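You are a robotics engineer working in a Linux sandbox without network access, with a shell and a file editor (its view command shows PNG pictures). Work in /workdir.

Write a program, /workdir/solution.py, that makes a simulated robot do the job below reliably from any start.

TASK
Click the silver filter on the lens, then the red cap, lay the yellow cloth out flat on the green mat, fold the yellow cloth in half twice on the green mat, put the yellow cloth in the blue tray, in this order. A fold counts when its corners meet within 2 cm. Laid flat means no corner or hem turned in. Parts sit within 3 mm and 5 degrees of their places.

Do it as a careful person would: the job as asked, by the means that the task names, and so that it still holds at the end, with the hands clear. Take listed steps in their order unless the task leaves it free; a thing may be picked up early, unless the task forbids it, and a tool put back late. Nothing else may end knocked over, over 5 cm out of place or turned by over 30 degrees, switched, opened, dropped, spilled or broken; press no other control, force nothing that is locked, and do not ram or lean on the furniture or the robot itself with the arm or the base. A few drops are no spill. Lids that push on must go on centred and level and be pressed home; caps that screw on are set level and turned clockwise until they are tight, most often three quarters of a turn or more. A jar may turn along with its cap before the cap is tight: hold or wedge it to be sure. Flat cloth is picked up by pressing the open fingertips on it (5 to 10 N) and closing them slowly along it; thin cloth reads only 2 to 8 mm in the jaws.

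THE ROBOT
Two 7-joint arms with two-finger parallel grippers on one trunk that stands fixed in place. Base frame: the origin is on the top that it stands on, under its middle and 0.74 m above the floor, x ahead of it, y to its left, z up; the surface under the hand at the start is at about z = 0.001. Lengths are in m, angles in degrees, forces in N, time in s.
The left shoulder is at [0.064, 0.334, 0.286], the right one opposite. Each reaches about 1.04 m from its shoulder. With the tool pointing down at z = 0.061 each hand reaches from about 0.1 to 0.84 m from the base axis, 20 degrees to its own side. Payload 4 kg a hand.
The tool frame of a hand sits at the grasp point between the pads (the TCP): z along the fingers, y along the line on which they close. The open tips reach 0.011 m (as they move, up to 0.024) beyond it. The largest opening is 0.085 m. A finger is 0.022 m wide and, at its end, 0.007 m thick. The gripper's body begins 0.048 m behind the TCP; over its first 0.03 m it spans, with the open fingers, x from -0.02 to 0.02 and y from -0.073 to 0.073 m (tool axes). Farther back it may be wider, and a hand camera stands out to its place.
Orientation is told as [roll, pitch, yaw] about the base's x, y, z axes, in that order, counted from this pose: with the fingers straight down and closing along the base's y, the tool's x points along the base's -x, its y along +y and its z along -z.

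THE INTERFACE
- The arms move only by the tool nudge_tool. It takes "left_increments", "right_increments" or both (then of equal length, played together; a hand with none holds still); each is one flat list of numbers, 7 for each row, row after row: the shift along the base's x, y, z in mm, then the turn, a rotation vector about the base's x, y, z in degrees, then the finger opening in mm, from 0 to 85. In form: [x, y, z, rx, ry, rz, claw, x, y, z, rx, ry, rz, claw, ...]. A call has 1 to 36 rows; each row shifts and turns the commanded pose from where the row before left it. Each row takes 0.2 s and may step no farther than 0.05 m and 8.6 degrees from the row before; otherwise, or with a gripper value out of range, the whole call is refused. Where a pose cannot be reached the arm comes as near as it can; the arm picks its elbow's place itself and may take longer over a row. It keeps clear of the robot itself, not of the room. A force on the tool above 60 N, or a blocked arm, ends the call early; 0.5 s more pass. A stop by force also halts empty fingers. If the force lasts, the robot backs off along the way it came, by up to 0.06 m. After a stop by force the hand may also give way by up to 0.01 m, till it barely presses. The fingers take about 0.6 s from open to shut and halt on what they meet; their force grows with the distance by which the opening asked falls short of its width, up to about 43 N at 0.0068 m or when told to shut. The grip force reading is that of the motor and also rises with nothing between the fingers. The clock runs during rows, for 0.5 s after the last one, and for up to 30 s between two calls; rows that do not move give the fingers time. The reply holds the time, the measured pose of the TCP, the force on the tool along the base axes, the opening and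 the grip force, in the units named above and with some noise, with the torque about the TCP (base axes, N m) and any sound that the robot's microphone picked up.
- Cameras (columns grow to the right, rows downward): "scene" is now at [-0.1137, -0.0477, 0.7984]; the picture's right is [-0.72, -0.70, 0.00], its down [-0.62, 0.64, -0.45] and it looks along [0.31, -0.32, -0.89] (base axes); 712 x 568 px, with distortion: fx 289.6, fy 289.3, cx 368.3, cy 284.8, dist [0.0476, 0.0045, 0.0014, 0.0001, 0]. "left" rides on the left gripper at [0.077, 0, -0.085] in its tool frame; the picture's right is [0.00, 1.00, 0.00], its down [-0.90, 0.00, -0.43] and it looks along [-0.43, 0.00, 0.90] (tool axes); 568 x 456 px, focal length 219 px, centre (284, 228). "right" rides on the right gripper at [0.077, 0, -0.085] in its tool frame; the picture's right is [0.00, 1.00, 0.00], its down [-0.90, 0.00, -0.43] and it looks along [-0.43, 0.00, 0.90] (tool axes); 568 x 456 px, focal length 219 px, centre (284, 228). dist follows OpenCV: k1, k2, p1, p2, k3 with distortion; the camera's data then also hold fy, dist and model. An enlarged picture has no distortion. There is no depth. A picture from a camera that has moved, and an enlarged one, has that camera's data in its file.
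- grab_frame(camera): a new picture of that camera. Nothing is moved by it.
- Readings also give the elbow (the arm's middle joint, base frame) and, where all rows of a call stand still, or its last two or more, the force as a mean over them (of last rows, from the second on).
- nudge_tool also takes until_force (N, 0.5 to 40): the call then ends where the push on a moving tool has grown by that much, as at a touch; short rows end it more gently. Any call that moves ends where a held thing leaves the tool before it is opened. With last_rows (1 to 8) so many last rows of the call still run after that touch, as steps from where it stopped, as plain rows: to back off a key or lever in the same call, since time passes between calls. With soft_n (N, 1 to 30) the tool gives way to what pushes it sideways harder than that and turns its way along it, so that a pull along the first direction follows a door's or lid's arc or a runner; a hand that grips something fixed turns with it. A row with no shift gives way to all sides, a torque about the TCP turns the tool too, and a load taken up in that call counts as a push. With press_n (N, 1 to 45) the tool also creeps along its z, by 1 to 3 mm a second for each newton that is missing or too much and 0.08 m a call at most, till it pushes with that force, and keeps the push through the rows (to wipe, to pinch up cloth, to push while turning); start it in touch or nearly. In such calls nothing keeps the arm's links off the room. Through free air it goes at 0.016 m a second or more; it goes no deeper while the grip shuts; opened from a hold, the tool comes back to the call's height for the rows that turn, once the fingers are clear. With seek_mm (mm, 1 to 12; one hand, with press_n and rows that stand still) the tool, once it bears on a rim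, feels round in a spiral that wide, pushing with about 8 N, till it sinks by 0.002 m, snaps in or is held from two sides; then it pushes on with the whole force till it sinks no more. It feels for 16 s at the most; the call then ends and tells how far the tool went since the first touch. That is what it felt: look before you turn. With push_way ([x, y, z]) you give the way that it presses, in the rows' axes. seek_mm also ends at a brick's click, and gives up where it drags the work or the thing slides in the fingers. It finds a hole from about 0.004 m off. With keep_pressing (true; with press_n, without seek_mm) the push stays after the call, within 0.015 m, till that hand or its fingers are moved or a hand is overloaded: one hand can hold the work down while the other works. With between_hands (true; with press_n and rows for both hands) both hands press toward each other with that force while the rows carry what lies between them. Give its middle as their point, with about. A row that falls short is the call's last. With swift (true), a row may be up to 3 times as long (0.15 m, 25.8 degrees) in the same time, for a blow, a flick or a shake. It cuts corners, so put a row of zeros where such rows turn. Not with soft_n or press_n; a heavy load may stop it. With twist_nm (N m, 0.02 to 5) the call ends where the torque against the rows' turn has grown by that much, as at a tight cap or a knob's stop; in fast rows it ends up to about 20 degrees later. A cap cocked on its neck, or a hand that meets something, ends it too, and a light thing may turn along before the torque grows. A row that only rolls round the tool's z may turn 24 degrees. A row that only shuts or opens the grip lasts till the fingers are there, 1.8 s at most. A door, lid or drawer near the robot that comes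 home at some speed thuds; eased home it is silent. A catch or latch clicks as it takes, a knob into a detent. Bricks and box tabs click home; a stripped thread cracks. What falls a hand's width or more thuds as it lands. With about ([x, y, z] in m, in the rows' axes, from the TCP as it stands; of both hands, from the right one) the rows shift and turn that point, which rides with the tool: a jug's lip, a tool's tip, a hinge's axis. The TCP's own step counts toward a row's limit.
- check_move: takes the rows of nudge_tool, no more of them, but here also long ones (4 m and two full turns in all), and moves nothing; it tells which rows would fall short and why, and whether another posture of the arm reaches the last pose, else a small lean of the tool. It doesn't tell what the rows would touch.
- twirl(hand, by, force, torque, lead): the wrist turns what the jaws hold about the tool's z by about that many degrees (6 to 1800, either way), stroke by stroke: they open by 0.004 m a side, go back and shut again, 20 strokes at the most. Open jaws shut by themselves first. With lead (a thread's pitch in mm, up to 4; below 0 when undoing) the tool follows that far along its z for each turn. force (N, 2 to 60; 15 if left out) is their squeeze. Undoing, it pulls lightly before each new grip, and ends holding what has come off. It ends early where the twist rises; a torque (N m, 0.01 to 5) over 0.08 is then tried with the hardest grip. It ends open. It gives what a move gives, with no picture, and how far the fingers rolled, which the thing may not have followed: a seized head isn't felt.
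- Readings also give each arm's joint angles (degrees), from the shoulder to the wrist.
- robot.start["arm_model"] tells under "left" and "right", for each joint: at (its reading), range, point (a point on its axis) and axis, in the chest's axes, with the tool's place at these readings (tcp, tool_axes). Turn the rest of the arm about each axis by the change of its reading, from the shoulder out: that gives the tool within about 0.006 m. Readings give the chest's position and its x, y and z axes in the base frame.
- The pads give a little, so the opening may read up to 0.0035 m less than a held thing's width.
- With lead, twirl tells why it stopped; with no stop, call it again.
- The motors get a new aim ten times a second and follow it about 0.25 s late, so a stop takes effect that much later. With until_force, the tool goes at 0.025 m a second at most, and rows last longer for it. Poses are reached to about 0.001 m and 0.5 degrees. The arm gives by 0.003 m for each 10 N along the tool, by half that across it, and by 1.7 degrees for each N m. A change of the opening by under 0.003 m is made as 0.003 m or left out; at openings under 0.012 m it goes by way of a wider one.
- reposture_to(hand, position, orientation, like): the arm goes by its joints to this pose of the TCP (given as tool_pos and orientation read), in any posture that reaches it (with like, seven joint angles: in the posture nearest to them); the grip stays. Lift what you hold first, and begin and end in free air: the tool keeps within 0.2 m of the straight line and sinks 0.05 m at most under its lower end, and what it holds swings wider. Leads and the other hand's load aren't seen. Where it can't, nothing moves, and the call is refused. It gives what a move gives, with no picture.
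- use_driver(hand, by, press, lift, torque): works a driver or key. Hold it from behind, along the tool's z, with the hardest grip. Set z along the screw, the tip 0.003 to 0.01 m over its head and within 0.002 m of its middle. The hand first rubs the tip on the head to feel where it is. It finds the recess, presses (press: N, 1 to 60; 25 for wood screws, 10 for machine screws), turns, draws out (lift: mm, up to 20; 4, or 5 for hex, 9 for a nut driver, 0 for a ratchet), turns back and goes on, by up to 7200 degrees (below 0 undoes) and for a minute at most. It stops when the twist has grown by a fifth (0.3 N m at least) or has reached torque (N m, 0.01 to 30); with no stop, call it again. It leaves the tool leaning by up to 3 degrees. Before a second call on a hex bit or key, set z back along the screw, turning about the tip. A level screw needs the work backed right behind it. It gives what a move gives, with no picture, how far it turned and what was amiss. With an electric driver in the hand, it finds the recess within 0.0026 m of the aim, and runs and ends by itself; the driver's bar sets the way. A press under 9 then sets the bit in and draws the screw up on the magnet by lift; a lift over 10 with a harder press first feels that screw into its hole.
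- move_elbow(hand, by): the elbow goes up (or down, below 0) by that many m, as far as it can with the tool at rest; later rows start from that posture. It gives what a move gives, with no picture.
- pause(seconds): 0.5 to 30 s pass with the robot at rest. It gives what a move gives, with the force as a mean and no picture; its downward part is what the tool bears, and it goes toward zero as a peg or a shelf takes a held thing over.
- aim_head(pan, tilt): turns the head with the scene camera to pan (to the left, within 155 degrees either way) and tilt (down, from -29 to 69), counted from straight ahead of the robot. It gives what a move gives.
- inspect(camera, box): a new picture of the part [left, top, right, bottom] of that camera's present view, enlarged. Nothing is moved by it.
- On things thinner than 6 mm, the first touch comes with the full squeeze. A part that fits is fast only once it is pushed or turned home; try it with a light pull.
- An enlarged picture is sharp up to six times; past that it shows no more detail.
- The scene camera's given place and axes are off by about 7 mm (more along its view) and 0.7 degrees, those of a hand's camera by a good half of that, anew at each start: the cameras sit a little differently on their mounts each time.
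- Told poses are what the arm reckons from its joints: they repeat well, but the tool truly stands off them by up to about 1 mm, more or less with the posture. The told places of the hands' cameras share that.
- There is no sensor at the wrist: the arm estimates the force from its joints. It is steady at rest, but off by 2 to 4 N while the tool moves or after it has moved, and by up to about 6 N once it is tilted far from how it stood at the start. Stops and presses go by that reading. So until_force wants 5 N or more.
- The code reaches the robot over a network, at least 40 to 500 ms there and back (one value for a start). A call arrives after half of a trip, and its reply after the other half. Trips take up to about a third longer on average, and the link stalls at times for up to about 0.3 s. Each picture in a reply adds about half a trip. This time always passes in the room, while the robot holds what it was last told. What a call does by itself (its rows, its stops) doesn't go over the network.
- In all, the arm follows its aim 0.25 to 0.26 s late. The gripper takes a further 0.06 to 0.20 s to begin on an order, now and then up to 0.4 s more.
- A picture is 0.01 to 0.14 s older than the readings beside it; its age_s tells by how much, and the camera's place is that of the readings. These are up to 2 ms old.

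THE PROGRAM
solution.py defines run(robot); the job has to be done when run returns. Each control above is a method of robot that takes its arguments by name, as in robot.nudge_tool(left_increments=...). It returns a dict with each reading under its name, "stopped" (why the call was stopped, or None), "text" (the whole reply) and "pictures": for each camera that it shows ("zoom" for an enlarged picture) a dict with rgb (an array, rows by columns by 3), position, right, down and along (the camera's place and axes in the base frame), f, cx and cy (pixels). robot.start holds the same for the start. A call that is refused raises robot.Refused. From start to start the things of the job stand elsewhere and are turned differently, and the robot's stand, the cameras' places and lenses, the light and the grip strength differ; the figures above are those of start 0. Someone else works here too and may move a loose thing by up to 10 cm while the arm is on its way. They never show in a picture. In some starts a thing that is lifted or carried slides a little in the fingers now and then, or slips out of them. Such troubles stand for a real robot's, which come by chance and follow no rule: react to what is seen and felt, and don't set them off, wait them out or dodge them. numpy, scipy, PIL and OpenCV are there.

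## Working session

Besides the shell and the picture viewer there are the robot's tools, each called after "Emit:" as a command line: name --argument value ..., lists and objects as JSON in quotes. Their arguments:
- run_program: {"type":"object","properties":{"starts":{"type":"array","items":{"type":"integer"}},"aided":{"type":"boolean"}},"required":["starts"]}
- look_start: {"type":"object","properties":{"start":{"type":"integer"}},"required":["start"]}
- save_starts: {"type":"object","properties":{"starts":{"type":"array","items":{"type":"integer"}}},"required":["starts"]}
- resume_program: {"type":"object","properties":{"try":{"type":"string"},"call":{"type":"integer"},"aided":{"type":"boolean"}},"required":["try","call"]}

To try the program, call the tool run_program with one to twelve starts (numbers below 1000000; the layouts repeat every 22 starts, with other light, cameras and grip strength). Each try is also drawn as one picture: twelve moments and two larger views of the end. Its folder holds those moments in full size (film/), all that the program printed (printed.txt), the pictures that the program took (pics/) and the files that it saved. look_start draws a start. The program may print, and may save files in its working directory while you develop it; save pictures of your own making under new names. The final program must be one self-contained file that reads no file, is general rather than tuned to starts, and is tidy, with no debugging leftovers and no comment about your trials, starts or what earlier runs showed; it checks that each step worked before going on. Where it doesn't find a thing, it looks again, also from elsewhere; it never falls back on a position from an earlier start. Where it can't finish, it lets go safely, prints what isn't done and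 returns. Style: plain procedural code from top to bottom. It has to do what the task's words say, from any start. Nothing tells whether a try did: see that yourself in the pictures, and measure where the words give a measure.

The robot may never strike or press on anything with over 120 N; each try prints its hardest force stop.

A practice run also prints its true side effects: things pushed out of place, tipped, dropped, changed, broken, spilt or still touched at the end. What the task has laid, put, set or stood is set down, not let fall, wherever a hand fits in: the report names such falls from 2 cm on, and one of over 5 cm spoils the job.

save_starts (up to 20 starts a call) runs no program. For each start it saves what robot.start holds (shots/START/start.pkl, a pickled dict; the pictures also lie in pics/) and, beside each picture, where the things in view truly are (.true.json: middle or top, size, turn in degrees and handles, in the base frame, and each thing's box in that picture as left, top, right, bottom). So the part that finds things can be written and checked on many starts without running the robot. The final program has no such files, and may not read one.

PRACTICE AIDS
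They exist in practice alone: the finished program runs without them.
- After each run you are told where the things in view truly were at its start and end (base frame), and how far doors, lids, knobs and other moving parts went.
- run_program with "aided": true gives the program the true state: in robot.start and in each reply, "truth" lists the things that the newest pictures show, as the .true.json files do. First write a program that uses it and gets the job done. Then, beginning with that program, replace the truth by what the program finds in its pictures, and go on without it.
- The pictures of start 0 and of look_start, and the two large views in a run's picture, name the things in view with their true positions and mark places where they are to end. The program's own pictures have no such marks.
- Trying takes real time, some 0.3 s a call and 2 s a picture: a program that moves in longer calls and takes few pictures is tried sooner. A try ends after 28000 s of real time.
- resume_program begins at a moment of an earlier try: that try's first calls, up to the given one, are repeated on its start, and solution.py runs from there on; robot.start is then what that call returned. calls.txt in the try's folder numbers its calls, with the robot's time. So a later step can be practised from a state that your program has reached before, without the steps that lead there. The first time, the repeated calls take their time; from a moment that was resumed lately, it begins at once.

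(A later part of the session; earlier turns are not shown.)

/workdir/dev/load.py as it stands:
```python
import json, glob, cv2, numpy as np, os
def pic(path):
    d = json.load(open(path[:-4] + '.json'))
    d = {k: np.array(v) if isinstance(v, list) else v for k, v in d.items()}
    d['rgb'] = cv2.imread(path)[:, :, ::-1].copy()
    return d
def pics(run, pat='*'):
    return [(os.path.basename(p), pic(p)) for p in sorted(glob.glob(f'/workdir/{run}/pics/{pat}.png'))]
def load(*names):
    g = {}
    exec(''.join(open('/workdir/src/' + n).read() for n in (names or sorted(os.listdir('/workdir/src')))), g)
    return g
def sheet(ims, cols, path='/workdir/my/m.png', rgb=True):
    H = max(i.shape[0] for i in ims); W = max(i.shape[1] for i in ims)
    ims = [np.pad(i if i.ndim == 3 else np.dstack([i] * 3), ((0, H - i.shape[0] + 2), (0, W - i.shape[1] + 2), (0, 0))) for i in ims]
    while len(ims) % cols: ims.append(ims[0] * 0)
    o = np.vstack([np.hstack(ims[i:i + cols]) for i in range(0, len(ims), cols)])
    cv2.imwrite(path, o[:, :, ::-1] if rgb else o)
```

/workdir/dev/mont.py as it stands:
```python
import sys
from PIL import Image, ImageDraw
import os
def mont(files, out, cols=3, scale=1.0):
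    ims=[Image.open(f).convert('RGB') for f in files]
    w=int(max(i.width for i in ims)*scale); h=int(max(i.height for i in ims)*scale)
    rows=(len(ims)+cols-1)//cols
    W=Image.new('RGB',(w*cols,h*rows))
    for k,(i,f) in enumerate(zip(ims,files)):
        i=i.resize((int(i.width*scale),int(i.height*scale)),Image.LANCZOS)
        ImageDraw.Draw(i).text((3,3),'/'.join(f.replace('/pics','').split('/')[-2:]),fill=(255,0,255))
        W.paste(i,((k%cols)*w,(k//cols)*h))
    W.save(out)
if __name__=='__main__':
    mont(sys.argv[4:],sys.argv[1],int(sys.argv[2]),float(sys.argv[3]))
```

```bash
cd /workdir; cat src/c_parts.py src/d_cloth_vision.py
```

```text
# ---------------------------------------------------------------- finding the lens, the filter and the cap

SIZE = {'lens': (0.023, 0.066), 'filter': (0.025, 0.022), 'cap': (0.025, 0.014)}      # radius, height
RIMS = {      # radius, depth under the top, and the arc that shows well, counted from the side away from the camera
    'lens': [(0.0212, 0, -90, 90)],
    'filter': [(0.0185, 0, -180, 180), (0.0213, 0, -70, 70)],
    'cap': [(0.025, 0, -104, 104), (0.025, 0.014, 112, 248)]}


def likeness(name, pic, places, top):
    """From 0 to 1: how well this picture shows the part at each of the places, with its top at this height."""
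    radius, height = SIZE[name]
    around = np.array([unit(angle) for angle in range(0, 360, 30)])
    far = (places - pic['position'][:2]) @ around.T > 0

    def ring(size, z):
        points = np.dstack([places[:, None] + size * around, np.broadcast_to(z, far.shape)])
        return sample(pic, points)
    outline = np.where(far, top, 0.0)
    outer, inner = ring(radius + 0.009, outline), ring(radius - 0.008, np.where(far, top, top - height))
    light = np.median(outer.sum(axis=2), axis=1)[:, None]
    if name == 'cap':
        score = is_red(inner).mean(axis=1) * (1 - is_red(outer).mean(axis=1))
    elif name == 'lens':
        glass = ring(0.011, top).astype(float)
        tint = np.minimum(0.5 + (glass[..., 2] > 1.1 * glass[..., 0]).mean(axis=1), 1)
        score = (inner.sum(axis=2) < 0.5 * light).mean(axis=1) * tint * is_bare(outer).mean(axis=1)
    else:
        glass, rim = ring(0.011, top).astype(float), ring(radius - 0.003, top).astype(float)
        silver = (rim[..., 2] > 0.62 * rim[..., 0]) & (rim.sum(axis=2) > 0.85 * light) & ~is_green(rim)
        score = (glass.sum(axis=2) < 0.7 * light).mean(axis=1) * silver.mean(axis=1) * is_bare(outer).mean(axis=1)
    return score * in_view(pic, np.column_stack([places, np.full(len(places), top)]))


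def find_part(name, pics, near=(0.2, -0.1), within=0.6, top=None):
    """The place where the pictures show the part, or None."""
    top = SIZE[name][1] if top is None else top
    points = grid(near, within, 0.0025, top)
    blobs = 0
    for pic in pics:
        view = sample(pic, points)
        odd = np.float32(is_red(view) if name == 'cap' else ~is_bare(view) | (view.sum(axis=2) < 260))
        blobs += (cv2.blur(odd, (11, 11)) > 0.6) & (cv2.blur(odd, (41, 41)) < 0.65) & in_view(pic, points)
    places = points[blobs >= min(2, len(pics))][:32000, :2]
    if len(places) == 0:
        return None
    score = np.sort([likeness(name, pic, places, top) for pic in pics], axis=0)[-3:].mean(axis=0)
    best = (score > 0.9 * score.max()) & (np.linalg.norm(places - places[np.argmax(score)], axis=1) < 0.015)
    return places[best].mean(axis=0) if score.max() > 0.55 else None


def rim_centre(name, pic, near):
    """The exact middle of a part's top, near this point, or None; the rim's size tells how far away it is."""
    cell, half = 0.00025, 0.04
    view = cv2.GaussianBlur(np.sqrt(sample(pic, grid(near, half, cell, near[2])).astype(np.float32)), (0, 0), 1.6)
    slopes = np.gradient(view, axis=(1, 0))
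    camera = camera_pose(pic)[0]
    away = near - camera
    rim = np.array([[*unit(heading(away) + angle), radius, depth]
                    for radius, depth, first, last in RIMS[name] for angle in np.arange(first + 2, last, 4)])
    outward = rim[:, :2]
    marks = (away[:2] + rim[:, 2:3] * outward) * away[2] / (away[2] - rim[:, 3:]) - away[:2]

    best = np.array([0.0, 0.0, 1.0])      # shift along x and y, and scale
    for steps, step in (((16, 16, 4), (6e-4, 6e-4, 0.02)), ((4, 4, 5), (2e-4, 2e-4, 0.005)), ((3, 3, 4), (6e-5, 6e-5, 0.0012))):
        tries = best + np.mgrid[[slice(-n, n + 1) for n in steps]].reshape(3, -1).T * step
        cells = np.float32((tries[:, None, :2] + tries[:, None, 2:] * marks + half) / cell)
        across = sum(cv2.remap(slope, cells, None, cv2.INTER_CUBIC) * part[:, None] for slope, part in zip(slopes, outward.T))
        edges = np.linalg.norm(across, axis=2)
        pick = np.argmax(np.sqrt(edges).mean(axis=1))
        best = tries[pick]
    if np.mean(edges[pick] > 0.15) < 0.75:
        return None
    return camera + (near + [best[0], best[1], 0] - camera) / best[2]


# ---------------------------------------------------------------- keeping clear

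HAND_BALLS = np.array([      # x, y, z from the fingertips in the tool's axes, and radius
    [0, 0.04, -0.018, 0.012], [0, -0.04, -0.018, 0.012], [0, 0.046, -0.048, 0.014], [0, -0.046, -0.048, 0.014],
    [0, 0.052, -0.09, 0.02], [0, -0.052, -0.09, 0.02], [0, 0, -0.105, 0.036], [0, 0, -0.15, 0.042],
    [0, 0, -0.2, 0.046], [0, 0, -0.26, 0.046], [0, 0, -0.33, 0.048],
    [0.078, 0, -0.125, 0.028], [0.045, 0, -0.2, 0.045], [-0.034, 0, -0.128, 0.028]])


def column(bottom, top, radius):
    around = radius * np.array([[*unit(angle), 0] for angle in range(0, 360, 15)])
    return np.vstack([middle + around for middle in np.linspace(bottom, top, int(length(np.subtract(top, bottom)) / 0.01) + 1)])


def robot_surfaces():
    """Points on the camera mast and on the arms' feet."""
    plate = np.mgrid[-0.11:0.075:20j, -0.026:0.026:6j, 0.087:0.107:3j].reshape(3, -1).T
    feet = [column([*foot, 0], [*foot, 0.33], 0.048) for foot in FOOT.values()]
    return np.vstack([column([0, 0, 0], [0, 0, 0.045], 0.052), column([0, 0, 0.05], [0, 0, 0.08], 0.04), plate,
                      column([0, 0, 0.11], [-0.1, 0, 0.75], 0.022), *feet])


def clutter(pics):
    """Points that may be filled by things on the bench: no picture sees the bare bench through them."""
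    ground = grid((0.25, 0), 1.0, 0.01, 0)
    filled, found = ground[..., 0] > 0.02, []
    for z in np.arange(0.015, 0.14, 0.02):
        points = ground + z * UP
        filled &= ~np.any([is_bare(sample(pic, points)) & in_view(pic, points) for pic in pics], axis=0)
        found.append(points[filled])
    return np.vstack(found)


def strains(poses, obstacles):
    """For the hands' poses: numbers that grow as joints near their limits, and arms near obstacles or each other."""
    balls, found = [], []
    for hand, pose in poses.items():
        shoulder, elbow, wrist, excess = arm_points(hand, pose)
        outer = np.vstack([np.column_stack([pose[:3] + HAND_BALLS[:, :3] @ tool_axes(pose).T, HAND_BALLS[:, 3]]),
                           np.linspace([*wrist, 0.046], [*elbow, 0.05], 6)])
        gaps = obstacles.query(outer[:, :3], distance_upper_bound=0.1)[0] - outer[:, 3]
        found += [excess, np.maximum(1 - gaps / 0.03, 0) ** 1.5]
        balls.append(np.vstack([outer, np.linspace([*elbow, 0.05], [*shoulder, 0.05], 7)[1:]]))
    if len(balls) == 2:
        a, b = balls
        gaps = np.linalg.norm(a[:, None, :3] - b[:, :3], axis=2) - a[:, 3:] - b[:, 3]
        found.append(np.maximum(1 - gaps.min(axis=1) / 0.045, 0) ** 1.5)
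    return np.concatenate(found)


def crowding(hand, poses, obstacles):
    return sum(np.sum(strains({hand: pose}, obstacles) ** 2) for pose in poses)


def eased(wanted, before, obstacles):
    """The wanted poses, leant and turned no more than the joints and the room ask, and close to the poses before."""
    def with_change(change):
        return {hand: wanted[hand] + [0, 0, 0, *part] for hand, part in zip(wanted, change.reshape(-1, 3))}

    start = np.concatenate([[0, *(before[hand] - wanted[hand])[4:]] for hand in wanted])

    def errors(step):
        return np.concatenate([(start + step) / 25, step / 40, strains(with_change(start + step), obstacles)])
    return with_change(start + least_squares(errors, 0 * start, x_scale=10, xtol=1e-3, ftol=1e-3, max_nfev=30).x)


# ---------------------------------------------------------------- looking round

bench = {}      # the last look round: its pictures, the mat and the clutter; later also the lens
PARKED = {'right': np.array([0.36, -0.45, 0.3, 180, 0, 0]), 'left': np.array([0.33, 0.28, 0.33, 90, 0, 0])}


def set_opening(hand, width):
    move({hand: [gripping(where(hand), width)]})


def rise(hand, z=0.18):
    """Straight up, if the hand is lower than z."""
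    pose = where(hand)
    if pose[2] < z - 0.005:
        move({hand: [at_height(pose, z)]})


def park(hand):
    rise(hand)
    if length(where(hand)[:3] - PARKED[hand][:3]) > 0.02:
        swing(hand, PARKED[hand])


def overhead(hand, place, yaw, z=0.3):
    """A picture of the open hand's camera, looking almost straight down on this place."""
    rise(hand)
    if opening[hand] < 85:
        set_opening(hand, 85)
    swing(hand, wound(hand, [*place, z, yaw, *(-20 * unit(yaw))]))
    return picture(hand)


def survey():
    """Looks over the whole bench with all three cameras."""
    park('left')
    pics = [overhead('right', (0.3, y), yaw) for y, yaw in ((-0.1, 90), (-0.42, 90), (-0.42, 270), (-0.12, 270))]
    park('right')
    pics.append(picture('scene'))
    pics += [overhead('left', (0.3, y), yaw, 0.27) for y, yaw in ((-0.18, 90), (-0.18, 180), (-0.03, 250))]
    park('left')
    mat = rough_mat(pics)
    if mat is None:
        raise Trouble('the green mat is not in view')
    bench.update(mat=calibrate(pics, mat), clutter=clutter(pics), pics=pics)


# ---------------------------------------------------------------- clicking the parts on

STACK_TOP = {'lens': 0.066, 'filter': 0.078, 'cap': 0.082}      # height of the lens with the parts on it
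BELOW = {'filter': 'lens', 'cap': 'filter'}
JAWS = 68


def backed_off(pose, back, aside=0.0):
    """The pose drawn back along the fingers and, by `aside`, away from the camera's side."""
    axes = tool_axes(pose)
    return pose - [*(back * axes[:, 2] + aside * axes[:, 0]), 0, 0, 0]


def placed(pose, place):
    return np.array([*place[:2], *pose[2:]])


def plan_carry(part, lens):
    """The hand, and its poses at the part and on the lens, that keep best clear; both lean alike, so the part stays level.

    `part` and `lens` are the fingertips' places."""
    def obstacles(place):
        points = bench['clutter']
        return cKDTree(np.vstack([robot_surfaces(), points[np.linalg.norm(points[:, :2] - place[:2], axis=1) > 0.04]]))

    def options(hand, place, lean, aside, tree):
        tip = place + 0.011 * abs(np.sin(np.radians(lean))) * UP
        poses = [wound(hand, [*tip, yaw, *(lean * unit(yaw))]) for yaw in range(0, 360, 15)]
        costs = [crowding(hand, [pose, backed_off(pose, 0.08, aside), at_height(pose, 0.18)], tree) for pose in poses]
        return [(cost, pose) for cost, pose in zip(costs, poses) if cost < 4]

    at_part, at_lens = obstacles(part), obstacles(lens)
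    plans = []
    for hand in HANDS:
        for lean in range(-20, 21, 4):
            puts = options(hand, lens, lean, 0.03, at_lens)
            for pick_cost, pick in options(hand, part, lean, 0.0, at_part):
                for put_cost, put in puts:
                    twist = abs(put[3] - azimuth(hand, put) - pick[3] + azimuth(hand, pick))
                    cost = pick_cost + put_cost + (lean / 20) ** 2 + (twist / 150) ** 2 + 0.15 * (hand == 'left')
                    plans.append((cost, hand, pick, put))
    plans = sorted(plans, key=lambda plan: plan[0])[:60]
    on_the_way = [cost + crowding(hand, np.linspace(at_height(pick, 0.14), at_height(put, 0.14), 6)[1:-1], at_lens)
                  for cost, hand, pick, put in plans]
    if min(on_the_way, default=np.inf) > 8:
        raise Trouble('the part is out of reach')
    return plans[np.argmin(on_the_way)][1:]


def press_down(hand, force, rows):
    """Presses straight down for a while; tells whether something snapped in."""
    play({hand: [[0, 0, 0, 0, 0, 0, opening[hand]]] * rows}, press_n=force, push_way=[0, 0, -1])
    return 'snap' in readings['text']


def look_at(name, hand, near):
    return rim_centre(name, picture(hand, near, 3), np.array(near))


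def holds_part(hand):
    return 0.042 < readings[hand + '_gripper_width'] < 0.056


def lower_gently(hand, pose):
    move({hand: [shifted(pose, z=0.03)]})
    move({hand: [pose]}, step=0.005, until_force=10)


def locate_parts(name):
    """The middles of the tops of this part and of the one that it goes on, from the last look round."""
    below, pics = BELOW[name], bench['pics']
    lens = bench['lens'] if 'lens' in bench else find_part(below, pics, top=STACK_TOP[below])
    part = find_part(name, pics)
    if part is not None and lens is not None:
        return np.append(part, SIZE[name][1] + MAT_Z * (outside(bench['mat'], part) < 0)), np.append(lens, STACK_TOP[below])
    part = find_part(name, pics, top=STACK_TOP[name] + 0.003)
    if part is None:
        raise Trouble(f'the {name} or the lens is not in view')
    return np.append(part, STACK_TOP[name] + 0.003), np.append(part, STACK_TOP[below])


def click_on(name):
    height = SIZE[name][1] - 0.001
    part, lens = locate_parts(name)
    bench.pop('lens', None)
    hand, pick, put = plan_carry(part - height * UP, np.append(lens[:2], STACK_TOP[name] - height))
    park(other(hand))
    rise(hand)
    swing(hand, at_height(pick, 0.18))

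    move({hand: [gripping(backed_off(pick, 0.08), JAWS)]})
    part = look_at(name, hand, part)
    if part is None:
        raise Trouble(f'the {name} is no longer where it was')
    pick = placed(pick, part)
    lower_gently(hand, pick)
    set_opening(hand, 0)
    grip_to_top = part[2] - where(hand)[2]
    if not holds_part(hand):
        set_opening(hand, JAWS)
        raise Trouble(f'the fingers missed the {name}')

    over = backed_off(put, 0.08, 0.03)
    move({hand: [at_height(pick, 0.14), at_height(over, 0.14), over]}, step=0.025)
    held = look_at(name, hand, where(hand)[:3] + grip_to_top * UP) if holds_part(hand) else None
    lens = look_at(BELOW[name], hand, lens)
    if held is None or lens is None:
        if holds_part(hand):
            move({hand: [at_height(over, 0.14), at_height(pick, 0.14)]}, step=0.025)
            lower_gently(hand, shifted(pick, z=-0.001))
        set_opening(hand, JAWS)
        raise Trouble(f'the {name} has slipped or the lens has moved')
    put = shifted(where(hand), (lens - held)[:2], lens[2] - held[2] + SIZE[name][1])
    move({hand: [shifted(put, z=0.025), shifted(put, z=0.004)]}, step=0.015)
    snapped = press_down(hand, 24, 10)
    set_opening(hand, JAWS)

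    put = placed(at_height(put, STACK_TOP[name]), lens)
    for _ in range(2):
        move({hand: [backed_off(put, 0.07)]})
        top = look_at(name, hand, put[:3])
        if top is None or length((top - lens)[:2]) > 0.0035:
            raise Trouble(f'the {name} is not centred on the lens')
        if snapped:
            bench['lens'] = top[:2]
            return
        low_corner = 0.008 * np.clip(put[4:] @ unit(put[3]) / 3, -1, 1) * unit(put[3])
        move({hand: [gripping(shifted(placed(put, top), low_corner, z), 36) for z in (0.04, 0.012)]})
        snapped = press_down(hand, 32, 12) or abs(where(hand)[2] - STACK_TOP[name]) < 0.003
        move({hand: [gripping(shifted(put, z=0.02), 36), gripping(shifted(put, z=0.03), JAWS)]})
    raise Trouble(f'the {name} has not clicked home')


# ---------------------------------------------------------------- seeing the cloth and the tray

SIDE = 0.35
CELL = 0.001
TRAY_FLOOR_Z, TRAY_RIM_Z = 0.004, 0.028


def top_view(pics, middle, half, z):
    """A map of the level z, each cell from the picture that looks down on it most steeply."""
    points = grid(middle, half, CELL, z)
    slants = [np.where(in_view(pic, points), np.linalg.norm(points[..., :2] - pic['position'][:2], axis=2), np.inf)
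              for pic in pics]
    views = np.array([sample(pic, points) for pic in pics])
    view = np.take_along_axis(views, np.argmin(slants, axis=0)[None, ..., None], axis=0)[0]
    return points, view * np.isfinite(np.min(slants, axis=0))[..., None]


def cloth_outline(pics, middle, z=0.004):
    """Points along the edge of the cloth, a millimetre apart and anticlockwise, or None."""
    points, view = top_view(pics, middle, 0.55, z)
    on_wood = np.minimum(*(outside(bench[name], points[..., :2]) for name in ('mat', 'tray'))) > 0
    glare = on_wood & (view[..., 2] > 0.62 * view[..., 1])
    mask = cv2.morphologyEx(cleaned(is_yellow(view) & ~glare, 3), cv2.MORPH_CLOSE, np.ones((5, 5), np.uint8))
    contours = cv2.findContours(mask, cv2.RETR_EXTERNAL, cv2.CHAIN_APPROX_NONE)[0]
    contour = max(contours, key=cv2.contourArea, default=None)
    if contour is None or cv2.contourArea(contour) * CELL ** 2 < 0.004:
        return None
    edge = points[contour[::-1, 0, 1], contour[::-1, 0, 0], :2]
    run = np.concatenate([[0], np.cumsum(np.linalg.norm(np.diff(edge, axis=0), axis=1))])
    return np.column_stack([np.interp(np.arange(0, run[-1], 0.001), run, values) for values in edge.T])


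def area_of(outline):
    """As a share of the whole cloth."""
    return cv2.contourArea(np.float32(outline)) / SIDE ** 2


def bends(outline, reach):
    """At each point of the outline: the heading into the cloth and the angle, between points `reach` mm to each side."""
    ahead, behind = (np.degrees(np.arctan2(*(np.roll(outline, shift, axis=0) - outline).T[::-1])) for shift in (-reach, reach))
    angles = (behind - ahead) % 360
    return ahead + angles / 2, angles


def tips_of(outline):
    """The outline's pointed places, each with the way into the cloth, its angle and whether it is a clean corner."""
    (ways, angles), (wide_ways, wide_angles) = bends(outline, 30), bends(outline, 75)
    sharpest = np.min([np.roll(angles, shift) for shift in range(-20, 21)], axis=0)
    clean = (np.abs(angles - 92) < 22) & (np.abs(wide_angles - 92) < 20) & (np.abs(wrapped(ways - wide_ways)) < 12)
    return [(outline[i], unit(wide_ways[i] if clean[i] else ways[i]), angles[i], clean[i])
            for i in np.nonzero((angles == sharpest) & (angles < 140))[0]]


def corner_of(outline, outward):
    return outline[np.argmax(outline @ outward)]


def quadrangle(outline):
    """The four corners of a cloth that lies square: near right, far right, far left, near left."""
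    turn = rectangle_around(outline)[2]
    return np.array([corner_of(outline, unit(turn + angle)) for angle in (225, 315, 45, 135)])


def look_down(x, y):
    """A picture of the bench from this y to 0.35 m right of it."""
    hand = 'left' if y > 0 else 'right'
    park(other(hand))
    return overhead(hand, (x, y), 90)


def see_cloth():
    lane = bench['lane']
    bench['scene'] = picture('scene')
    pics = [look_down(0.3, lane + y) for y in (0.17, -0.06)]
    outline = cloth_outline(pics, (0.3, lane))
    if outline is None or outline[:, 1].max() > lane + 0.22:
        pics.append(look_down(0.3, lane + 0.38))
    if outline is None or outline[:, 1].min() < lane - 0.3:
        pics.append(look_down(0.3, lane - 0.28))
    outline = cloth_outline(pics, (0.3, lane)) if len(pics) > 2 else outline
    if outline is None:
        raise Trouble('the cloth is not in view')
    return outline


def cloth_has_moved():
    """Whether, since the last look at the cloth, it has both left some of the mat and covered some."""
    before, now = bench['scene']['rgb'], picture('scene')['rgb']
    return min(cleaned(is_yellow(a) & is_green(b) & ~is_yellow(b), 3).sum() for a, b in ((before, now), (now, before))) > 45


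def see_corner(hand, near, outward, within):
    """The cloth's corner that points this way, as the hand's camera sees it from where it is."""
    outline = cloth_outline([picture(hand, [*near, 0], 1.5)], near)
    if outline is not None:
        gaps = np.linalg.norm(outline - near, axis=1)
        if gaps.min() < within:
            corner = corner_of(outline[gaps < within + 0.02], outward)
            if length(corner - near) < within:
                return corner
    raise Trouble('the cloth is not where it should be')


def bluntness(outline, corner):
    """How much is missing of this corner of a cloth that lies square, along its two hems."""
    turn = rectangle_around(outline)[2]
    nearby = outline[np.linalg.norm(outline - corner, axis=1) < 0.05] - corner
    return sum(min((nearby @ unit(turn + angle + side)).max() for side in (0, 180)) for angle in (0, 90))


def lies_flat(outline, least=0.975):
    corners = quadrangle(outline)
    sides = np.linalg.norm(corners - np.roll(corners, 1, axis=0), axis=1)
    return (area_of(outline) > least and sides.min() > SIDE - 0.026 and outside(bench['mat'], outline).max() < 0.006
            and max(bluntness(outline, corner) for corner in corners) < 0.015)


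def lies_folded(outline, times):
    """Whether the outline is that of the cloth in two or four even layers."""
    corners = quadrangle(outline)
    sides = np.linalg.norm(corners - np.roll(corners, -1, axis=0), axis=1)
    wanted = np.tile([SIDE / 2, SIDE / times], 2)
    return np.abs(sides - wanted).max() < 0.018 and abs(area_of(outline) * 2 ** times - 1.02) < 0.1


def tray_in(pics, near, within):
    """The rectangle of the tray's rim, or None."""
    points = grid(near, within, 0.002, TRAY_RIM_Z)
    blue = largest_part(cleaned(np.any([is_blue(sample(pic, points)) for pic in pics], axis=0), 3))
    tray = rectangle_around(points[blue > 0][:, :2]) if blue.sum() > 1500 else None
    return tray if tray is not None and 0.2 < tray[3:].min() and tray[3:].max() < 0.32 else None


def find_tray():
    """Where the tray stands, roughly; it is sought beside the mat too."""
    mat = bench['mat']
    tray = tray_in(bench['pics'], mat[:2], 0.75)
    for side in (-1, 1):
        if tray is None:
            tray = tray_in([look_down(0.28, mat[1] + side * 0.4 + 0.12)], mat[:2], 0.75)
    if tray is None:
        raise Trouble('the blue tray is not in view')
    return tray


def see_tray():
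    """The tray, from right above it, and that picture."""
    for _ in range(3):
        near = bench['tray'][:2]
        pic = look_down(max(near[0], 0.24), near[1] + 0.12)
        tray = tray_in([pic], near, 0.3)
        bench['tray'] = find_tray() if tray is None else tray
        if tray is not None and length(tray[:2] - near) < 0.04:
            return tray, pic
    raise Trouble('the blue tray is not in view')
```

```bash
cd /workdir; cat dev/mk.sh; ls dev; cat dev/dbg.py; cat dev/q25.py; cat dev/q22.py; cat dev/q24.py; cat dev/lg.py
```

```text
#!/bin/bash
# mk.sh [experiment [run whose state is embedded]] : builds solution.py
cd /workdir
if [ -z "$1" ]; then cat src/*.py > solution.py; else cat src/*.py dev/dbg.py dev/$1.py > solution.py; fi
if [ -n "$2" ]; then python3 -c "
import zlib,base64,glob
print('STATE =', base64.b64encode(zlib.compress(open(glob.glob('runs/$2/**/state.pkl', recursive=True)[0],'rb').read())))" >> solution.py; fi
if [ -n "$3" ]; then echo "$3" >> solution.py; fi
python3 -m py_compile solution.py
base.py
c1.py
c2.py
dbg.py
e1.py
e10.py
e11.py
e12.py
e13.py
e14.py
e15.py
e16.py
e17.py
e18.py
e19.py
e2.py
e20.py
e21.py
e22.py
e3.py
e4.py
e5.py
e6.py
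e7.py
e8.py
e9.py
e_cloth_v1.py
kin.py
last.sh
lay.py
lg.py
load.py
map.py
mk.sh
mont.py
outl.py
p1.py
p2.py
p3.py
p4.py
q1.py
q10.py
q11.py
q12.py
q13.py
q14.py
q15.py
q16.py
q17.py
q18.py
q19.py
q2.py
q20.py
q21.py
q22.py
q23.py
q24.py
q25.py
q3.py
q4.py
q5.py
q6.py
q7.py
q8.py
q9.py
show.sh
src_v1
st.py
t1.py
t2.py
t20.py
t21.py
t22.py
t3.py
t4.py
t5.py
t6.py
t7.py
t8.py
z.sh
zs.sh

np.set_printoptions(precision=4, suppress=True, linewidth=200)
_play = play
def play(rows, **options):
    ok = _play(rows, **options)
    extra = [l for l in readings['text'].split('\n') if not l.startswith(('time', 'left_', 'right_', 'chest', 'head', 'left joints', 'right joints'))]
    if [e for e in extra if not e.startswith("stops so")] and 'as much as was asked' not in extra[0]: print('   !', readings['time'], str([e for e in extra if not e.startswith("stops so")])[:200])
    return ok
def say(h, tag=''):
    r = readings
    print(tag, 't', r['time'], h, where(h), 'F', r[h + '_force'], 'w', r[h + '_gripper_width'], r[h + '_grip_force'], 'q', r[h + '_joint angles'])
def truth(r, name='yellow cloth'):
    for t in r.get('truth', []):
        if t['name'] == name: return t
def begin(r):
    global robot
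    robot = Counting(r)
    note(robot.start if 'left_tool_pos' in robot.start else robot.pause(seconds=0.5))
    for h in HANDS: opening[h] = 0.0 if readings[h + '_grip_force'] > 5 else min(85.0, 1000 * readings[h + '_gripper_width'])
def trace(name, show=None):
    f = globals()[name]
    def w(*a, **k):
        r = f(*a, **k)
        print('  %.0f' % readings.get('time', 0), name, show(r, *a, **k) if show else r)
        return r
    globals()[name] = w
def tc(tag=''):
    t = truth(robot.grab_frame(camera='scene'))
    if t: print('  TRUE', tag, t['own_corners'], t['lies_open'], t['top_z'])
def rp(p): return [round(float(v), 3) for v in p[:3]] + [round(float(v)) for v in p[3:]]
def hs(): return [(rp(where(h)), readings[h + '_gripper_width'], readings[h + '_grip_force']) for h in HANDS]
def quick_survey():
    pics = [dict(robot.start['pictures'][n], name=n) for n in ('scene', 'left', 'right')]
    park('left'); pics += [overhead('right', (0.3, -0.25), 90)]
    bench.update(mat=calibrate(pics, rough_mat(pics)), clutter=clutter(pics), pics=pics)
    bench['lens'] = np.array(truth(robot.start, 'zoom lens')['centre'][:2])
import pickle, zlib, base64
def save_state():
    pickle.dump(({k: v for k, v in bench.items() if k != 'pics'}, mounts), open('state.pkl', 'wb'))
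def restore():
    b, m = pickle.loads(zlib.decompress(base64.b64decode(STATE)))
    bench.update(b, pics=[]); mounts.update(m)
def scene_zoom(p, mag=2.5):
    P = dict(robot.grab_frame(camera='scene')['pictures']['scene'], name='scene') if 'SC' not in globals() else SC
    globals()['SC'] = P
    u = to_pixels(P, np.array(p, float)); s = np.array([712, 568]) / mag
    c = np.clip(u - s / 2, 0, [712, 568] - s)
    t = truth(robot.inspect(camera='scene', box=[int(v) for v in (*c, *(c + s))]))
    if t: print('  TRUE', t['own_corners'], t['lies_open'], t['top_z'])
_T = Trouble
class Trouble(_T):
    def __init__(s, m):
        super().__init__(m); print('  TROUBLE %.0f' % readings.get('time', 0), m, str(hs()).replace(' ', ''))
def mm(a): return (1000 * np.array(a)).round().astype(int).tolist()
def watch_cloth(limit=99):
    n = [0]
    def sc(O):
        t = truth(robot.grab_frame(camera='scene')); save_state()
        Q = quadrangle(O); n[0] += 1
        out = 'a%.3f' % area_of(O), mm(np.linalg.norm(Q - np.roll(Q, -1, 0), axis=1)), t and (t['lies_open'], mm(t['own_corners']))
        out = str(out).replace(' ', '').replace("'", '')
        if n[0] > limit: print('  see_cloth', out); raise KeyError
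        return '#%d ' % CALLS[0] + out
    trace('see_cloth', lambda r: sc(r))
    _p = pinch
    def p(poses, *a):
        import sys
        print('   ', sys._getframe(1).f_code.co_name, str([(*mm(q[:2]), *rp(q)[3:]) for q in poses.values()]).replace(' ', ''), end=' ')
        _p(poses, *a); print([round(1e4 * readings[h + '_gripper_width']) for h in poses])
    globals()['pinch'] = p
    _l = let_go
    def l(inw, width=46, lift=0.08, **o):
        if lift == 0.02: print('miss', list(inw), end=' ')
        _l(inw, width, lift, **o)
    globals()['let_go'] = l
    _d = put_cloth_down
    def d():
        import sys
        if not isinstance(sys.exc_info()[1], _T):
            import traceback; print('  REFUSED', sys.exc_info()[1], [f.name for f in traceback.extract_tb(sys.exc_info()[2])])
        _d()
    globals()['put_cloth_down'] = d
CALLS = [0]
class Counting:
    def __init__(s, r): s.r = r; s.start = r.start; s.Refused = r.Refused
    def __getattr__(s, n):
        def f(**k):
            out = getattr(s.r, n)(**k); CALLS[0] += 1
            return out
        return f
def tcs(tag=''):
    t = truth(robot.grab_frame(camera='scene'))
    print('  TRUE', tag, t and str(mm(t['own_corners'])).replace(' ', ''), t and t['lies_open'])
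def tip_spot(corners, index):
    tip = corners[index]
    inward = direction(sum(direction(corners[(index + k) % 4] - tip) for k in (-1, 1)))
    return tip + DEPTH * inward, unit(heading(inward) + 90)
def shot(tag, zoom=3, aim=None):
    for h in HANDS: picture(h, where(h)[:3] + [0, 0, 0.004] if aim is None else [*aim[h], 0], zoom)
    t = truth(robot.grab_frame(camera='scene')); C = np.array(t['own_corners'])
    print(tag, str([rp(where(h)) for h in HANDS]).replace(' ', '').replace('0.', '.'), str(mm(C)).replace(' ', ''))
def fold_again(outline):
    corners = quadrangle(outline)
    order = (3, 2) if bench['tray'][1] < bench['lane'] else (1, 0)
    spots = {hand: tip_spot(corners, index) for hand, index in zip(HANDS, order)}
    way = direction(corners.mean(axis=0) - corners[list(order)].mean(axis=0))
    cost, poses = plan_pinches(spots, 0, [{hand: [*(spots[hand][0] + 0.18 * way), 0.17, 0] for hand in HANDS}])
    print(cost)
    pinch(poses, dict.fromkeys(HANDS, NO_WAY), 85)
    shot('held')
    middle, half, yaws = held_line()
    middle = middle + [-0.02, 0]
    half = half - 0.002 * direction(half)
    for part in TRACK:
        carry([abreast(middle + ahead * way, z, half, yaws) for ahead, z in part], 0.016)
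        shot('t', 1.3, {h: where(h)[:2] - 0.1 * way for h in HANDS})
    outward = {hand: direction(sign * direction(half) - way) for hand, sign in zip(HANDS, (-1, 1))}
    ends = {hand: see_corner(hand, where(hand)[:2] - 0.17 * way, outward[hand], 0.07) for hand in HANDS}
    print(ends)
    half = direction(ends['left'] - ends['right']) * length(half)
    way = direction(way - (way @ direction(half)) * direction(half))
    middle = sum(ends.values()) / 2
    carry([abreast(middle + ahead * way, z, half, yaws) for ahead, z in ((0.06, 0.05), (0.014, 0.012), (0.014, 0.007))])
    shot('landed')
    for steps in ([(3, 12), (3, 30), (50, 30)], [(50, 6), (50, 6), (50, 6), (5, 6), (50, 6)]):
        guide([abreast(middle + 0.014 * way, 0.004 + z / 1000, half, yaws, w) for z, w in steps], 0.009)
        shot('r')
def run(r):
    begin(r); restore(); watch_cloth(99)
    fold_again(see_cloth())
import builtins
def print(*a, **k):
    with open('log.txt', 'a') as f: builtins.print(*a, **k, file=f)
_run = run
_guide = guide
def guide(goals, *a, **k):
    import sys
    if sys._getframe(1).f_code.co_name == 'fold' and len(goals) == 6: tcs('swept')
    return _guide(goals, *a, **k)
def run(r):
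    watch_cloth(LIMIT)
    trace('click_on', lambda res, n: n + ' #%d' % CALLS[0])
    trace('lies_in_tray')
    try: _run(Counting(r))
    except KeyError: print('LIMIT')
    tcs('end')
_guide = guide
def shot(tag, h='right'):
    picture(h, where(h)[:3] + [0, 0, 0.004], 3)
    t = truth(robot.grab_frame(camera=h)); C = np.array(t['own_corners']); p = where(h)
    print(tag, mm(p[:3]), str(mm(C - [*p[:2], 0])).replace(' ', ''))
def guide(goals, *a, **k):
    import sys
    if sys._getframe(1).f_code.co_name == 'fold':
        shot('before')
        for part in ([goals[:2], goals[2:3], goals[3:]] if len(goals) == 5 else [goals[:4], goals[4:]]):
            _guide(part, *a, **k); shot('step')
        return True
    if sys._getframe(2).f_code.co_name == 'fold' and sys._getframe(1).f_code.co_name == 'carry': shot('carry')
    return _guide(goals, *a, **k)
def run(r):
    begin(r); restore(); watch_cloth(99)
    fold(see_cloth(), 2)
import sys,glob,re,ast,numpy as np,itertools,os
def gaps(C,pairs): 
    C=np.array(C); return '%d/%d'%(max(np.linalg.norm((C[i]-C[j])[:2]) for i,j in pairs),max(np.linalg.norm(C[i]-C[j]) for i,j in pairs))
def g(C,op):
    if op is None: return ''
    if op<0.33: return gaps(C,list(itertools.combinations(range(4),2)))
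    if 0.45<op<0.56: return min((gaps(C,p) for p in ([(0,1),(2,3)],[(0,3),(1,2)])),key=lambda s:int(s.split('/')[0]))
    return ''
for R in sorted(glob.glob('/workdir/runs/%s_*'%sys.argv[1]),key=lambda r:int(r.split('start')[1])):
    f=R+'/log.txt'; out=[]
    if not os.path.exists(f): f=R+'/printed.txt'
    for l in open(f):
        l=l.strip()
        m=re.search(r'see_cloth (#\d+ )?\(a([\d.]+),\[.*?\],(.*)\)$',l)
        if m:
            t=ast.literal_eval(m[3]); out.append('%s%s'%((m[1] or '').strip()+':',m[2][:4])+(('<%s>'%g(t[1],t[0])).replace('<>','') if t else '')); continue
        m=re.match(r'TRUE (\w+) (\S+) (\S+)',l)
        if m: out.append(m[1]+('<%s>'%g(ast.literal_eval(m[2]),float(m[3])) if m[2]!='None' else '?')); continue
        m=re.match(r'(draw_open|lay_out|fold|into_tray) \[.*?\] (.*)',l)
        if m: out.append(m[1][0].upper()+re.sub(r'\[\d+(, \d+)?\]| ','',m[2])[:90].replace("miss['left']",'ml').replace("miss['right']",'mr').replace("miss['right','left']",'mb')); continue
        if l.startswith('!'):
            if "['heard: snap']" in l: continue
            out.append('!{'+re.sub(r'stopped in row|; the commanded.*|hand|the ','',l[l.index('['):])[2:90].strip()+'}'); continue
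        if 'click_on' in l: out.append(l.split()[2][0]+l.split()[3]); continue
        out.append('{'+re.sub(r'\[\(\[.*','',l)[:100]+'}')
    print(R.split('start')[1]+'|',' '.join(out))
```

```bash
cd /workdir; python3 dev/lg.py 083; cat runs/083_start2/log.txt | cut -c1-220; ls runs | tail -8; cat dev/zs.sh dev/t7.py dev/q23.py
```

```text
0| f#32 c#53 #62:0.44 D #84:0.85 L #105:1.01 F swept<6/12> #130:0.54<8/12> F swept<219/220> #155:0.28<215/215> D #177:0.38 D!562.3["righthandoutofreach,approachedasfarasthearmcan:row2(row2:thearmwouldmeettherobot's {miss ['right']    ! 576.0 ["right hand out of reach, approached as far as the arm can: row 1 (row 1:} !{right  out of reach, approached as far as arm can: row 1 (row 1: arm would meet robot's} !{right  out of reach, approached as far as arm can: row 2 (row 2: arm would meet robot's} {miss ['right']    ! 579.6 ["right hand out of reach, approached as far as the arm can: row 1 (row 1:} !{right  out of reach, approached as far as arm can: row 1 (row 1: arm would meet robot's} !{right  out of reach, approached as far as arm can: row 2 (row 2: arm would meet robot's} {miss ['right']    ! 585.0 ["right hand out of reach, approached as far as the arm can: row 1 (row 1:} !{right  out of reach, approached as far as arm can: row 1 (row 1: arm would meet robot's} {TROUBLE 586 the fingers did not catch the cloth } !{right  out of reach, approached as far as arm can: row 1 (row 1: arm can't take that pos} #204:0.38 D!624.0["righthandoutofreach,approachedasfarasthearmcan:row2(row2:thearmwouldmeettherobot's {[31, 37]} #226:0.46 D !{9 (left ): force on tool changed by as much as was asked} #248:0.64 Dmrmr !{5 (right ): held thing left tool} {TROUBLE 827 the cloth has slipped from the fingers } #275:0.63 D !{5 (right ): force on tool changed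 by as much as was asked} :0.57<218/219> {LIMIT} end<218/219>
1| f#37 c#53 #61:0.43 D #83:0.82 L #105:1.01 F swept<7/15> #130:0.53<8/12> F swept<10/19> #155:0.26<9/19> I {568 lies_in_tray False} #177:0.26<8/16> I {645 lies_in_tray False} #199:0.13<52/60> {TROUBLE 662 the cloth's corners are out of reach } #209:0.14<52/60> {TROUBLE 694 the cloth's corners are out of reach } #219:0.14<52/60> {TROUBLE 726 the cloth's corners are out of reach } #229:0.14<52/60> {TROUBLE 759 the cloth's corners are out of reach } :0.13<52/60> {LIMIT} end<52/60>
2| f#32 c#47 #55:0.44 D #77:0.81 L #99:1.01 F swept<1/11> #124:0.53<5/10> F swept<32/32> #149:0.26<31/31> I {530 lies_in_tray True} end<22/24>
3| f#32 c#47 #57:0.43 Dmr !{21 (right ): held thing left tool} {TROUBLE 220 the cloth has slipped from the fingers } #86:0.31<289/290> D #109:0.48<320/320> D !{3 (right ): held thing left tool} {TROUBLE 412 the cloth has slipped from the fingers } #135:0.31<350/351> D #159:0.56<264/266> Dmlml #189:0.66 D #215:0.85 L #237:0.97 Dmlml #267:0.85 L #289:0.97 D !{30 (left ): held thing left tool} {TROUBLE 1052 the cloth has slipped from the fingers } :0.37 {LIMIT} end<>
5| f#32 c#48 #57:0.44 D #83:0.83 L #106:1.02 F swept<5/12> #131:0.54<7/11> F swept<23/23> #156:0.27<23/23> I {529 lies_in_tray True} end<25/32>
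7| f#32 c#48 #57:0.44 D #79:0.86 L #100:0.99 F swept<4/12> #125:0.53<3/9> F swept<11/17> #150:0.28<18/24> D #172:0.38 D #194:0.38 D #216:0.48<279/279> D #238:0.74 Dmr !{3 (right ): held thing left tool} {TROUBLE 849 the cloth has slipped from the fingers } #261:0.69 D {TROUBLE 922 the cloth has slipped from the fingers } :0.39 {LIMIT} end<>
11| f#32 {TROUBLE 105 the fingers missed the cap } c#73 #81:0.42 D #103:0.85 L #124:0.98 F swept<5/16> #149:0.51<3/12> F!464.4['righthandoutofreach,approachedasfarasthearmcan:row2(row2:thearmwouldmeettheotherar {[41, 41]} swept<25/31> #174:0.26<24/28> I {564 lies_in_tray True} end<63/63>
13| {TROUBLE 77 the fingers missed the filter } f#58 c#73 #81:0.43 D #103:0.83 L #124:1.00 F swept<1/10> #149:0.52<4/9> F swept<23/25> #174:0.27<24/26> I {573 lies_in_tray True} end<21/22>
14| !{heard: thud', ' 11 (right ): held thing left tool} {TROUBLE 86 the filter has slipped or the lens has moved } f#60 c#81 #90:0.43 DmrmrmrTROUBLE312thefingersdidnotcatchthecloth[([0.143,-0. #117:0.43 D #139:0.69 D #161:0.72 D #183:0.77 Lmr #210:0.97 Fmbmr swept<14/20> #243:0.53<13/17> F swept<11/11> #268:0.26<10/10> D !{left  out of reach, approached as far as arm can: row 3 (row 3: arm would meet other arm} #290:0.70 Dmr #317:0.57 D :0.61 {LIMIT} end<>
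16| f#32 c#48 #59:0.43 D #81:0.83 L #102:1.02 F swept<6/13> #127:0.53<6/11> F!414.1['righthandoutofreach,approachedasfarasthearmcan:row2(row2:thearmwouldmeettheotherar {[27, 43]} swept<195/196> #152:0.27<194/194> I {516 lies_in_tray True} end<200/200>
19| f#32 {TROUBLE 146 the cap has not clicked home } {TROUBLE 252 the cap has slipped or the lens has moved } {TROUBLE 344 the cap has slipped or the lens has moved } {TROUBLE 436 the cap has slipped or the lens has moved } !{6 (right ): held thing left tool} {TROUBLE 524 the cap has slipped or the lens has moved } {Stopped, as the cap has slipped or the lens has moved. Not done: click the cap on; lay the cloth fla} end<>
21| f#32 c#47 #57:0.45 Dmlml #89:0.81 D #113:0.91 L #137:1.00 F swept<13/19> #164:0.52<14/20> F swept<31/36> #191:0.27<33/37> I!578.3['hardestpressofbase,trunkorarmsofar:57N'] !{hardest press of base, trunk or arm so far: 57 N']} !{hardest press of base, trunk or arm so far: 57 N']} {[47]} !{left upper arm leant on something, up to 50 N', 'hardest press of base, trunk or arm so} {TROUBLE 594 the cloth has slipped from the fingers } !{left upper arm leant on something, up to 42 N', 'hardest press of base, trunk or arm so} !{hardest press of base, trunk or arm so far: 57 N']} !{left upper arm leant on something, up to 27 N', 'hardest press of base, trunk or arm so} !{left upper arm leant on something, up to 46 N', 'hardest press of base, trunk or arm so} !{hardest press of base, trunk or arm so far: 57 N']} #215:0.19<36/37> DREFUSEDitfoundnowaythere;nothingmoved['put_cloth_away','open_further','draw_open','p','pin !{hardest press of base, trunk or arm so far: 57 N']} !{hardest press of base, trunk or arm so far: 57 N']} #228:0.19<36/37> DREFUSEDitfoundnowaythere;nothingmoved['put_cloth_away','open_further','draw_open','p','pin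 !{hardest press of base, trunk or arm so far: 58 N']} !{hardest press of base, trunk or arm so far: 58 N']} #241:0.19<36/37> DREFUSEDitfoundnowaythere;nothingmoved['put_cloth_away','open_further','draw_open','p','pin !{hardest press of base, trunk or arm so far: 81 N']} !{hardest press of base, trunk or arm so far: 81 N']} #254:0.19<36/37> DREFUSEDitfoundnowaythere;nothingmoved['put_cloth_away','open_further','draw_open','p','pin !{hardest press of base, trunk or arm so far: 81 N']} !{hardest press of base, trunk or arm so far: 81 N']} :0.19<36/37> {LIMIT} end<36/37>
   ! 90.9 ['heard: snap']
  94 click_on filter #32
   ! 122.7 ['heard: snap']
  126 click_on cap #47
  138 see_cloth #55 (a0.440,[201,343,140,315],(0.43,[[57,-475,16],[184,-629,3],[297,-334,3],[296,-230,11]]))
    draw_open [(96,-474,105,-5,17),(258,-252,119,0,0)] [36, 32]
  220 see_cloth #77 (a0.818,[321,356,271,311],(0.79,[[123,-534,7],[440,-520,3],[387,-168,4],[182,-200,11]]))
    lay_out [(408,-496,277,0,0),(363,-200,100,0,0)] [24, 24]
  297 see_cloth #99 (a1.019,[346,355,345,351],(0.99,[[125,-564,7],[470,-555,7],[464,-210,4],[118,-211,3]]))
    fold [(439,-510,271,0,0),(433,-256,271,0,0)] [27, 24]
  TRUE swept [[311,-567,6],[312,-568,17],[295,-218,14],[295,-217,3]] 0.51
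  390 see_cloth #124 (a0.535,[172,361,184,354],(0.51,[[310,-566,4],[307,-569,14],[290,-217,10],[295,-217,3]]))
    fold [(310,-247,362,0,0),(453,-234,182,0,0)] [36, 36]
  TRUE swept [[294,-440,3],[289,-441,7],[293,-448,19],[309,-420,17]] 0.27
  479 see_cloth #149 (a0.267,[173,173,187,167],(0.27,[[294,-440,3],[289,-442,6],[293,-450,18],[309,-423,17]]))
    into_tray [(307,-430,230,0,0)] [68]
  530 lies_in_tray True
  TRUE end [[129,-928,6],[128,-930,10],[120,-922,24],[142,-921,26]] 0.26
083_start21
083_start3
083_start5
083_start7
084_start0
085_start0
086_start2
087_start2
#!/bin/bash
# zs.sh N cols scale : the last N zoom pictures of the newest run, right hand first
cd /workdir; python3 - <<P
import glob,subprocess
R=sorted(glob.glob('runs/*'))[-1]
F=sorted(glob.glob(R+'/pics/*zoom.png'))[-$1:]
subprocess.run(['python3','dev/mont.py','my/m.png','$2','$3']+(F[0::2]+F[1::2] if '$4'=='' else F))
P
import sys; sys.path.insert(0,'/workdir/dev')
from load import *
import pickle
g=load(); globals().update(g)
ims=[]
for run in sys.argv[3:]:
    st=glob.glob(f'runs/{run}/**/state.pkl',recursive=True)
    b,m=pickle.load(open(st[0],'rb')); mounts.update(m)
    P=[dict(p,name=n[4:-4]) for n,p in pics('runs/'+run) if n[4:-4] in ('right','left') and not n.startswith('000')]
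    P=[p for p in P if p['position'][2]>0.3 and abs(p['position'][0]-0.3)<0.02]
    for a,c in zip(P,P[1:]):
        if abs(a['position'][1]-b['lane']-0.125)<0.02 and abs(c['position'][1]-b['lane']+0.095)<0.02:
            pts,v=top_view([a,c],(0.28,b['lane']),0.26,0.004); v=v.astype(np.uint8).copy()
            O=cloth_outline([a,c],(0.3,b['lane']))
            px=lambda p: tuple(np.int32((np.array(p[:2])-pts[0,0,:2])/CELL+0.5))
            if O is not None:
                for p,d,an,cl in tips_of(O): cv2.line(v,px(p),px(p+0.03*d),(0,0,255) if cl else (255,0,0),1)
            v=cv2.resize(v[::-1,40:-10],None,fx=float(sys.argv[2]),fy=float(sys.argv[2]),interpolation=cv2.INTER_AREA)
            cv2.putText(v,run[:3]+' '+run[9:],(3,14),0,0.45,(255,255,255)); ims.append(v)
sheet(ims,int(sys.argv[1]))
def trial(O, k, b, inset=0.02, force=10, tilt=2.0, gap=8, step=7, rep=1):
    h = 'right'; Q = quadrangle(O); c = Q[k]; way = direction(Q[3 - k] - c); along = direction(Q[2 if k == 3 else 1] - c)
    globals()['bite'] = lambda layers: b
    place = hem_spot(O, c + inset * along, way, 2)[0]
    pose = wound(h, [*place, 0.006, heading(along), 0, 0])
    widths = [*np.linspace(b + gap, 12, int(np.ceil((b + gap - 12) / step)) + 1), 0]
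    tilts = np.degrees(np.arcsin(tilt * LAYER / (np.maximum(widths, 12) + 7)))
    W = [gripping(pose + [*(-way * w / 2000), -tip_shortfall(w), 0, *(t * way)], w) for w, t in zip(widths, tilts)]
    def rel():
        C = np.array(truth(readings_pic())['own_corners']); C = C[np.linalg.norm(C[:, :2] - c, axis=1) < 0.09]
        return str([[*mm([(p[:2] - c) @ along, (p[:2] - c) @ way, p[2]])] for p in C]).replace(' ', '')
    def readings_pic():
        picture(h, where(h)[:3] + [0, 0, 0.006], 4); return robot.grab_frame(camera=h)
    rise(h); swing(h, at_height(pose, 0.15))
    move({h: [W[0] + [0, 0, z, 0, 0, 0, 0] for z in (0.03, 0.012, 0.006, 0)]})
    M0 = np.array(readings[h + '_moment'])[:2] @ np.array([-way[1], way[0]])
    P = dict(press_n=force, push_way=[0, 0, -1])
    move({h: W[:1] * 4}, **P); z0 = where(h)[2] - W[0][2]
    W = [w + [0, 0, z0, 0, 0, 0, 0] for w in W]
    print('M', np.round(np.array(readings[h + '_moment'])[:2] @ np.array([-way[1], way[0]]) - M0, 2), 'Fz', readings[h + '_force'][2], 'lean', (where(h)[4:] @ way).round(2), tilts[0].round(2), end=' ')
    print('k', k, 'b', b, 'tilt', tilt, 'F', force, rel(), end=' ')
    n = len(W)
    for part in (W[1:n - 3 - (step < 5) * 2], W[n - 3 - (step < 5) * 2:] + W[-1:]):
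        move({h: [w for w in part for _ in range(rep)]}, **P); print(round(1000 * readings[h + '_gripper_width'], 1), rel(), end=' ')
    move({h: [shifted(where(h), z=0.02)]}, 0.01); print('up', rel())
    move({h: [shifted(where(h), z=-0.018)]}, 0.01); let_go({h: way}); print('   free', rel())
def run(r):
    begin(r); restore()
    O = see_cloth()
    for a in TRIALS: trial(O, **a)
```

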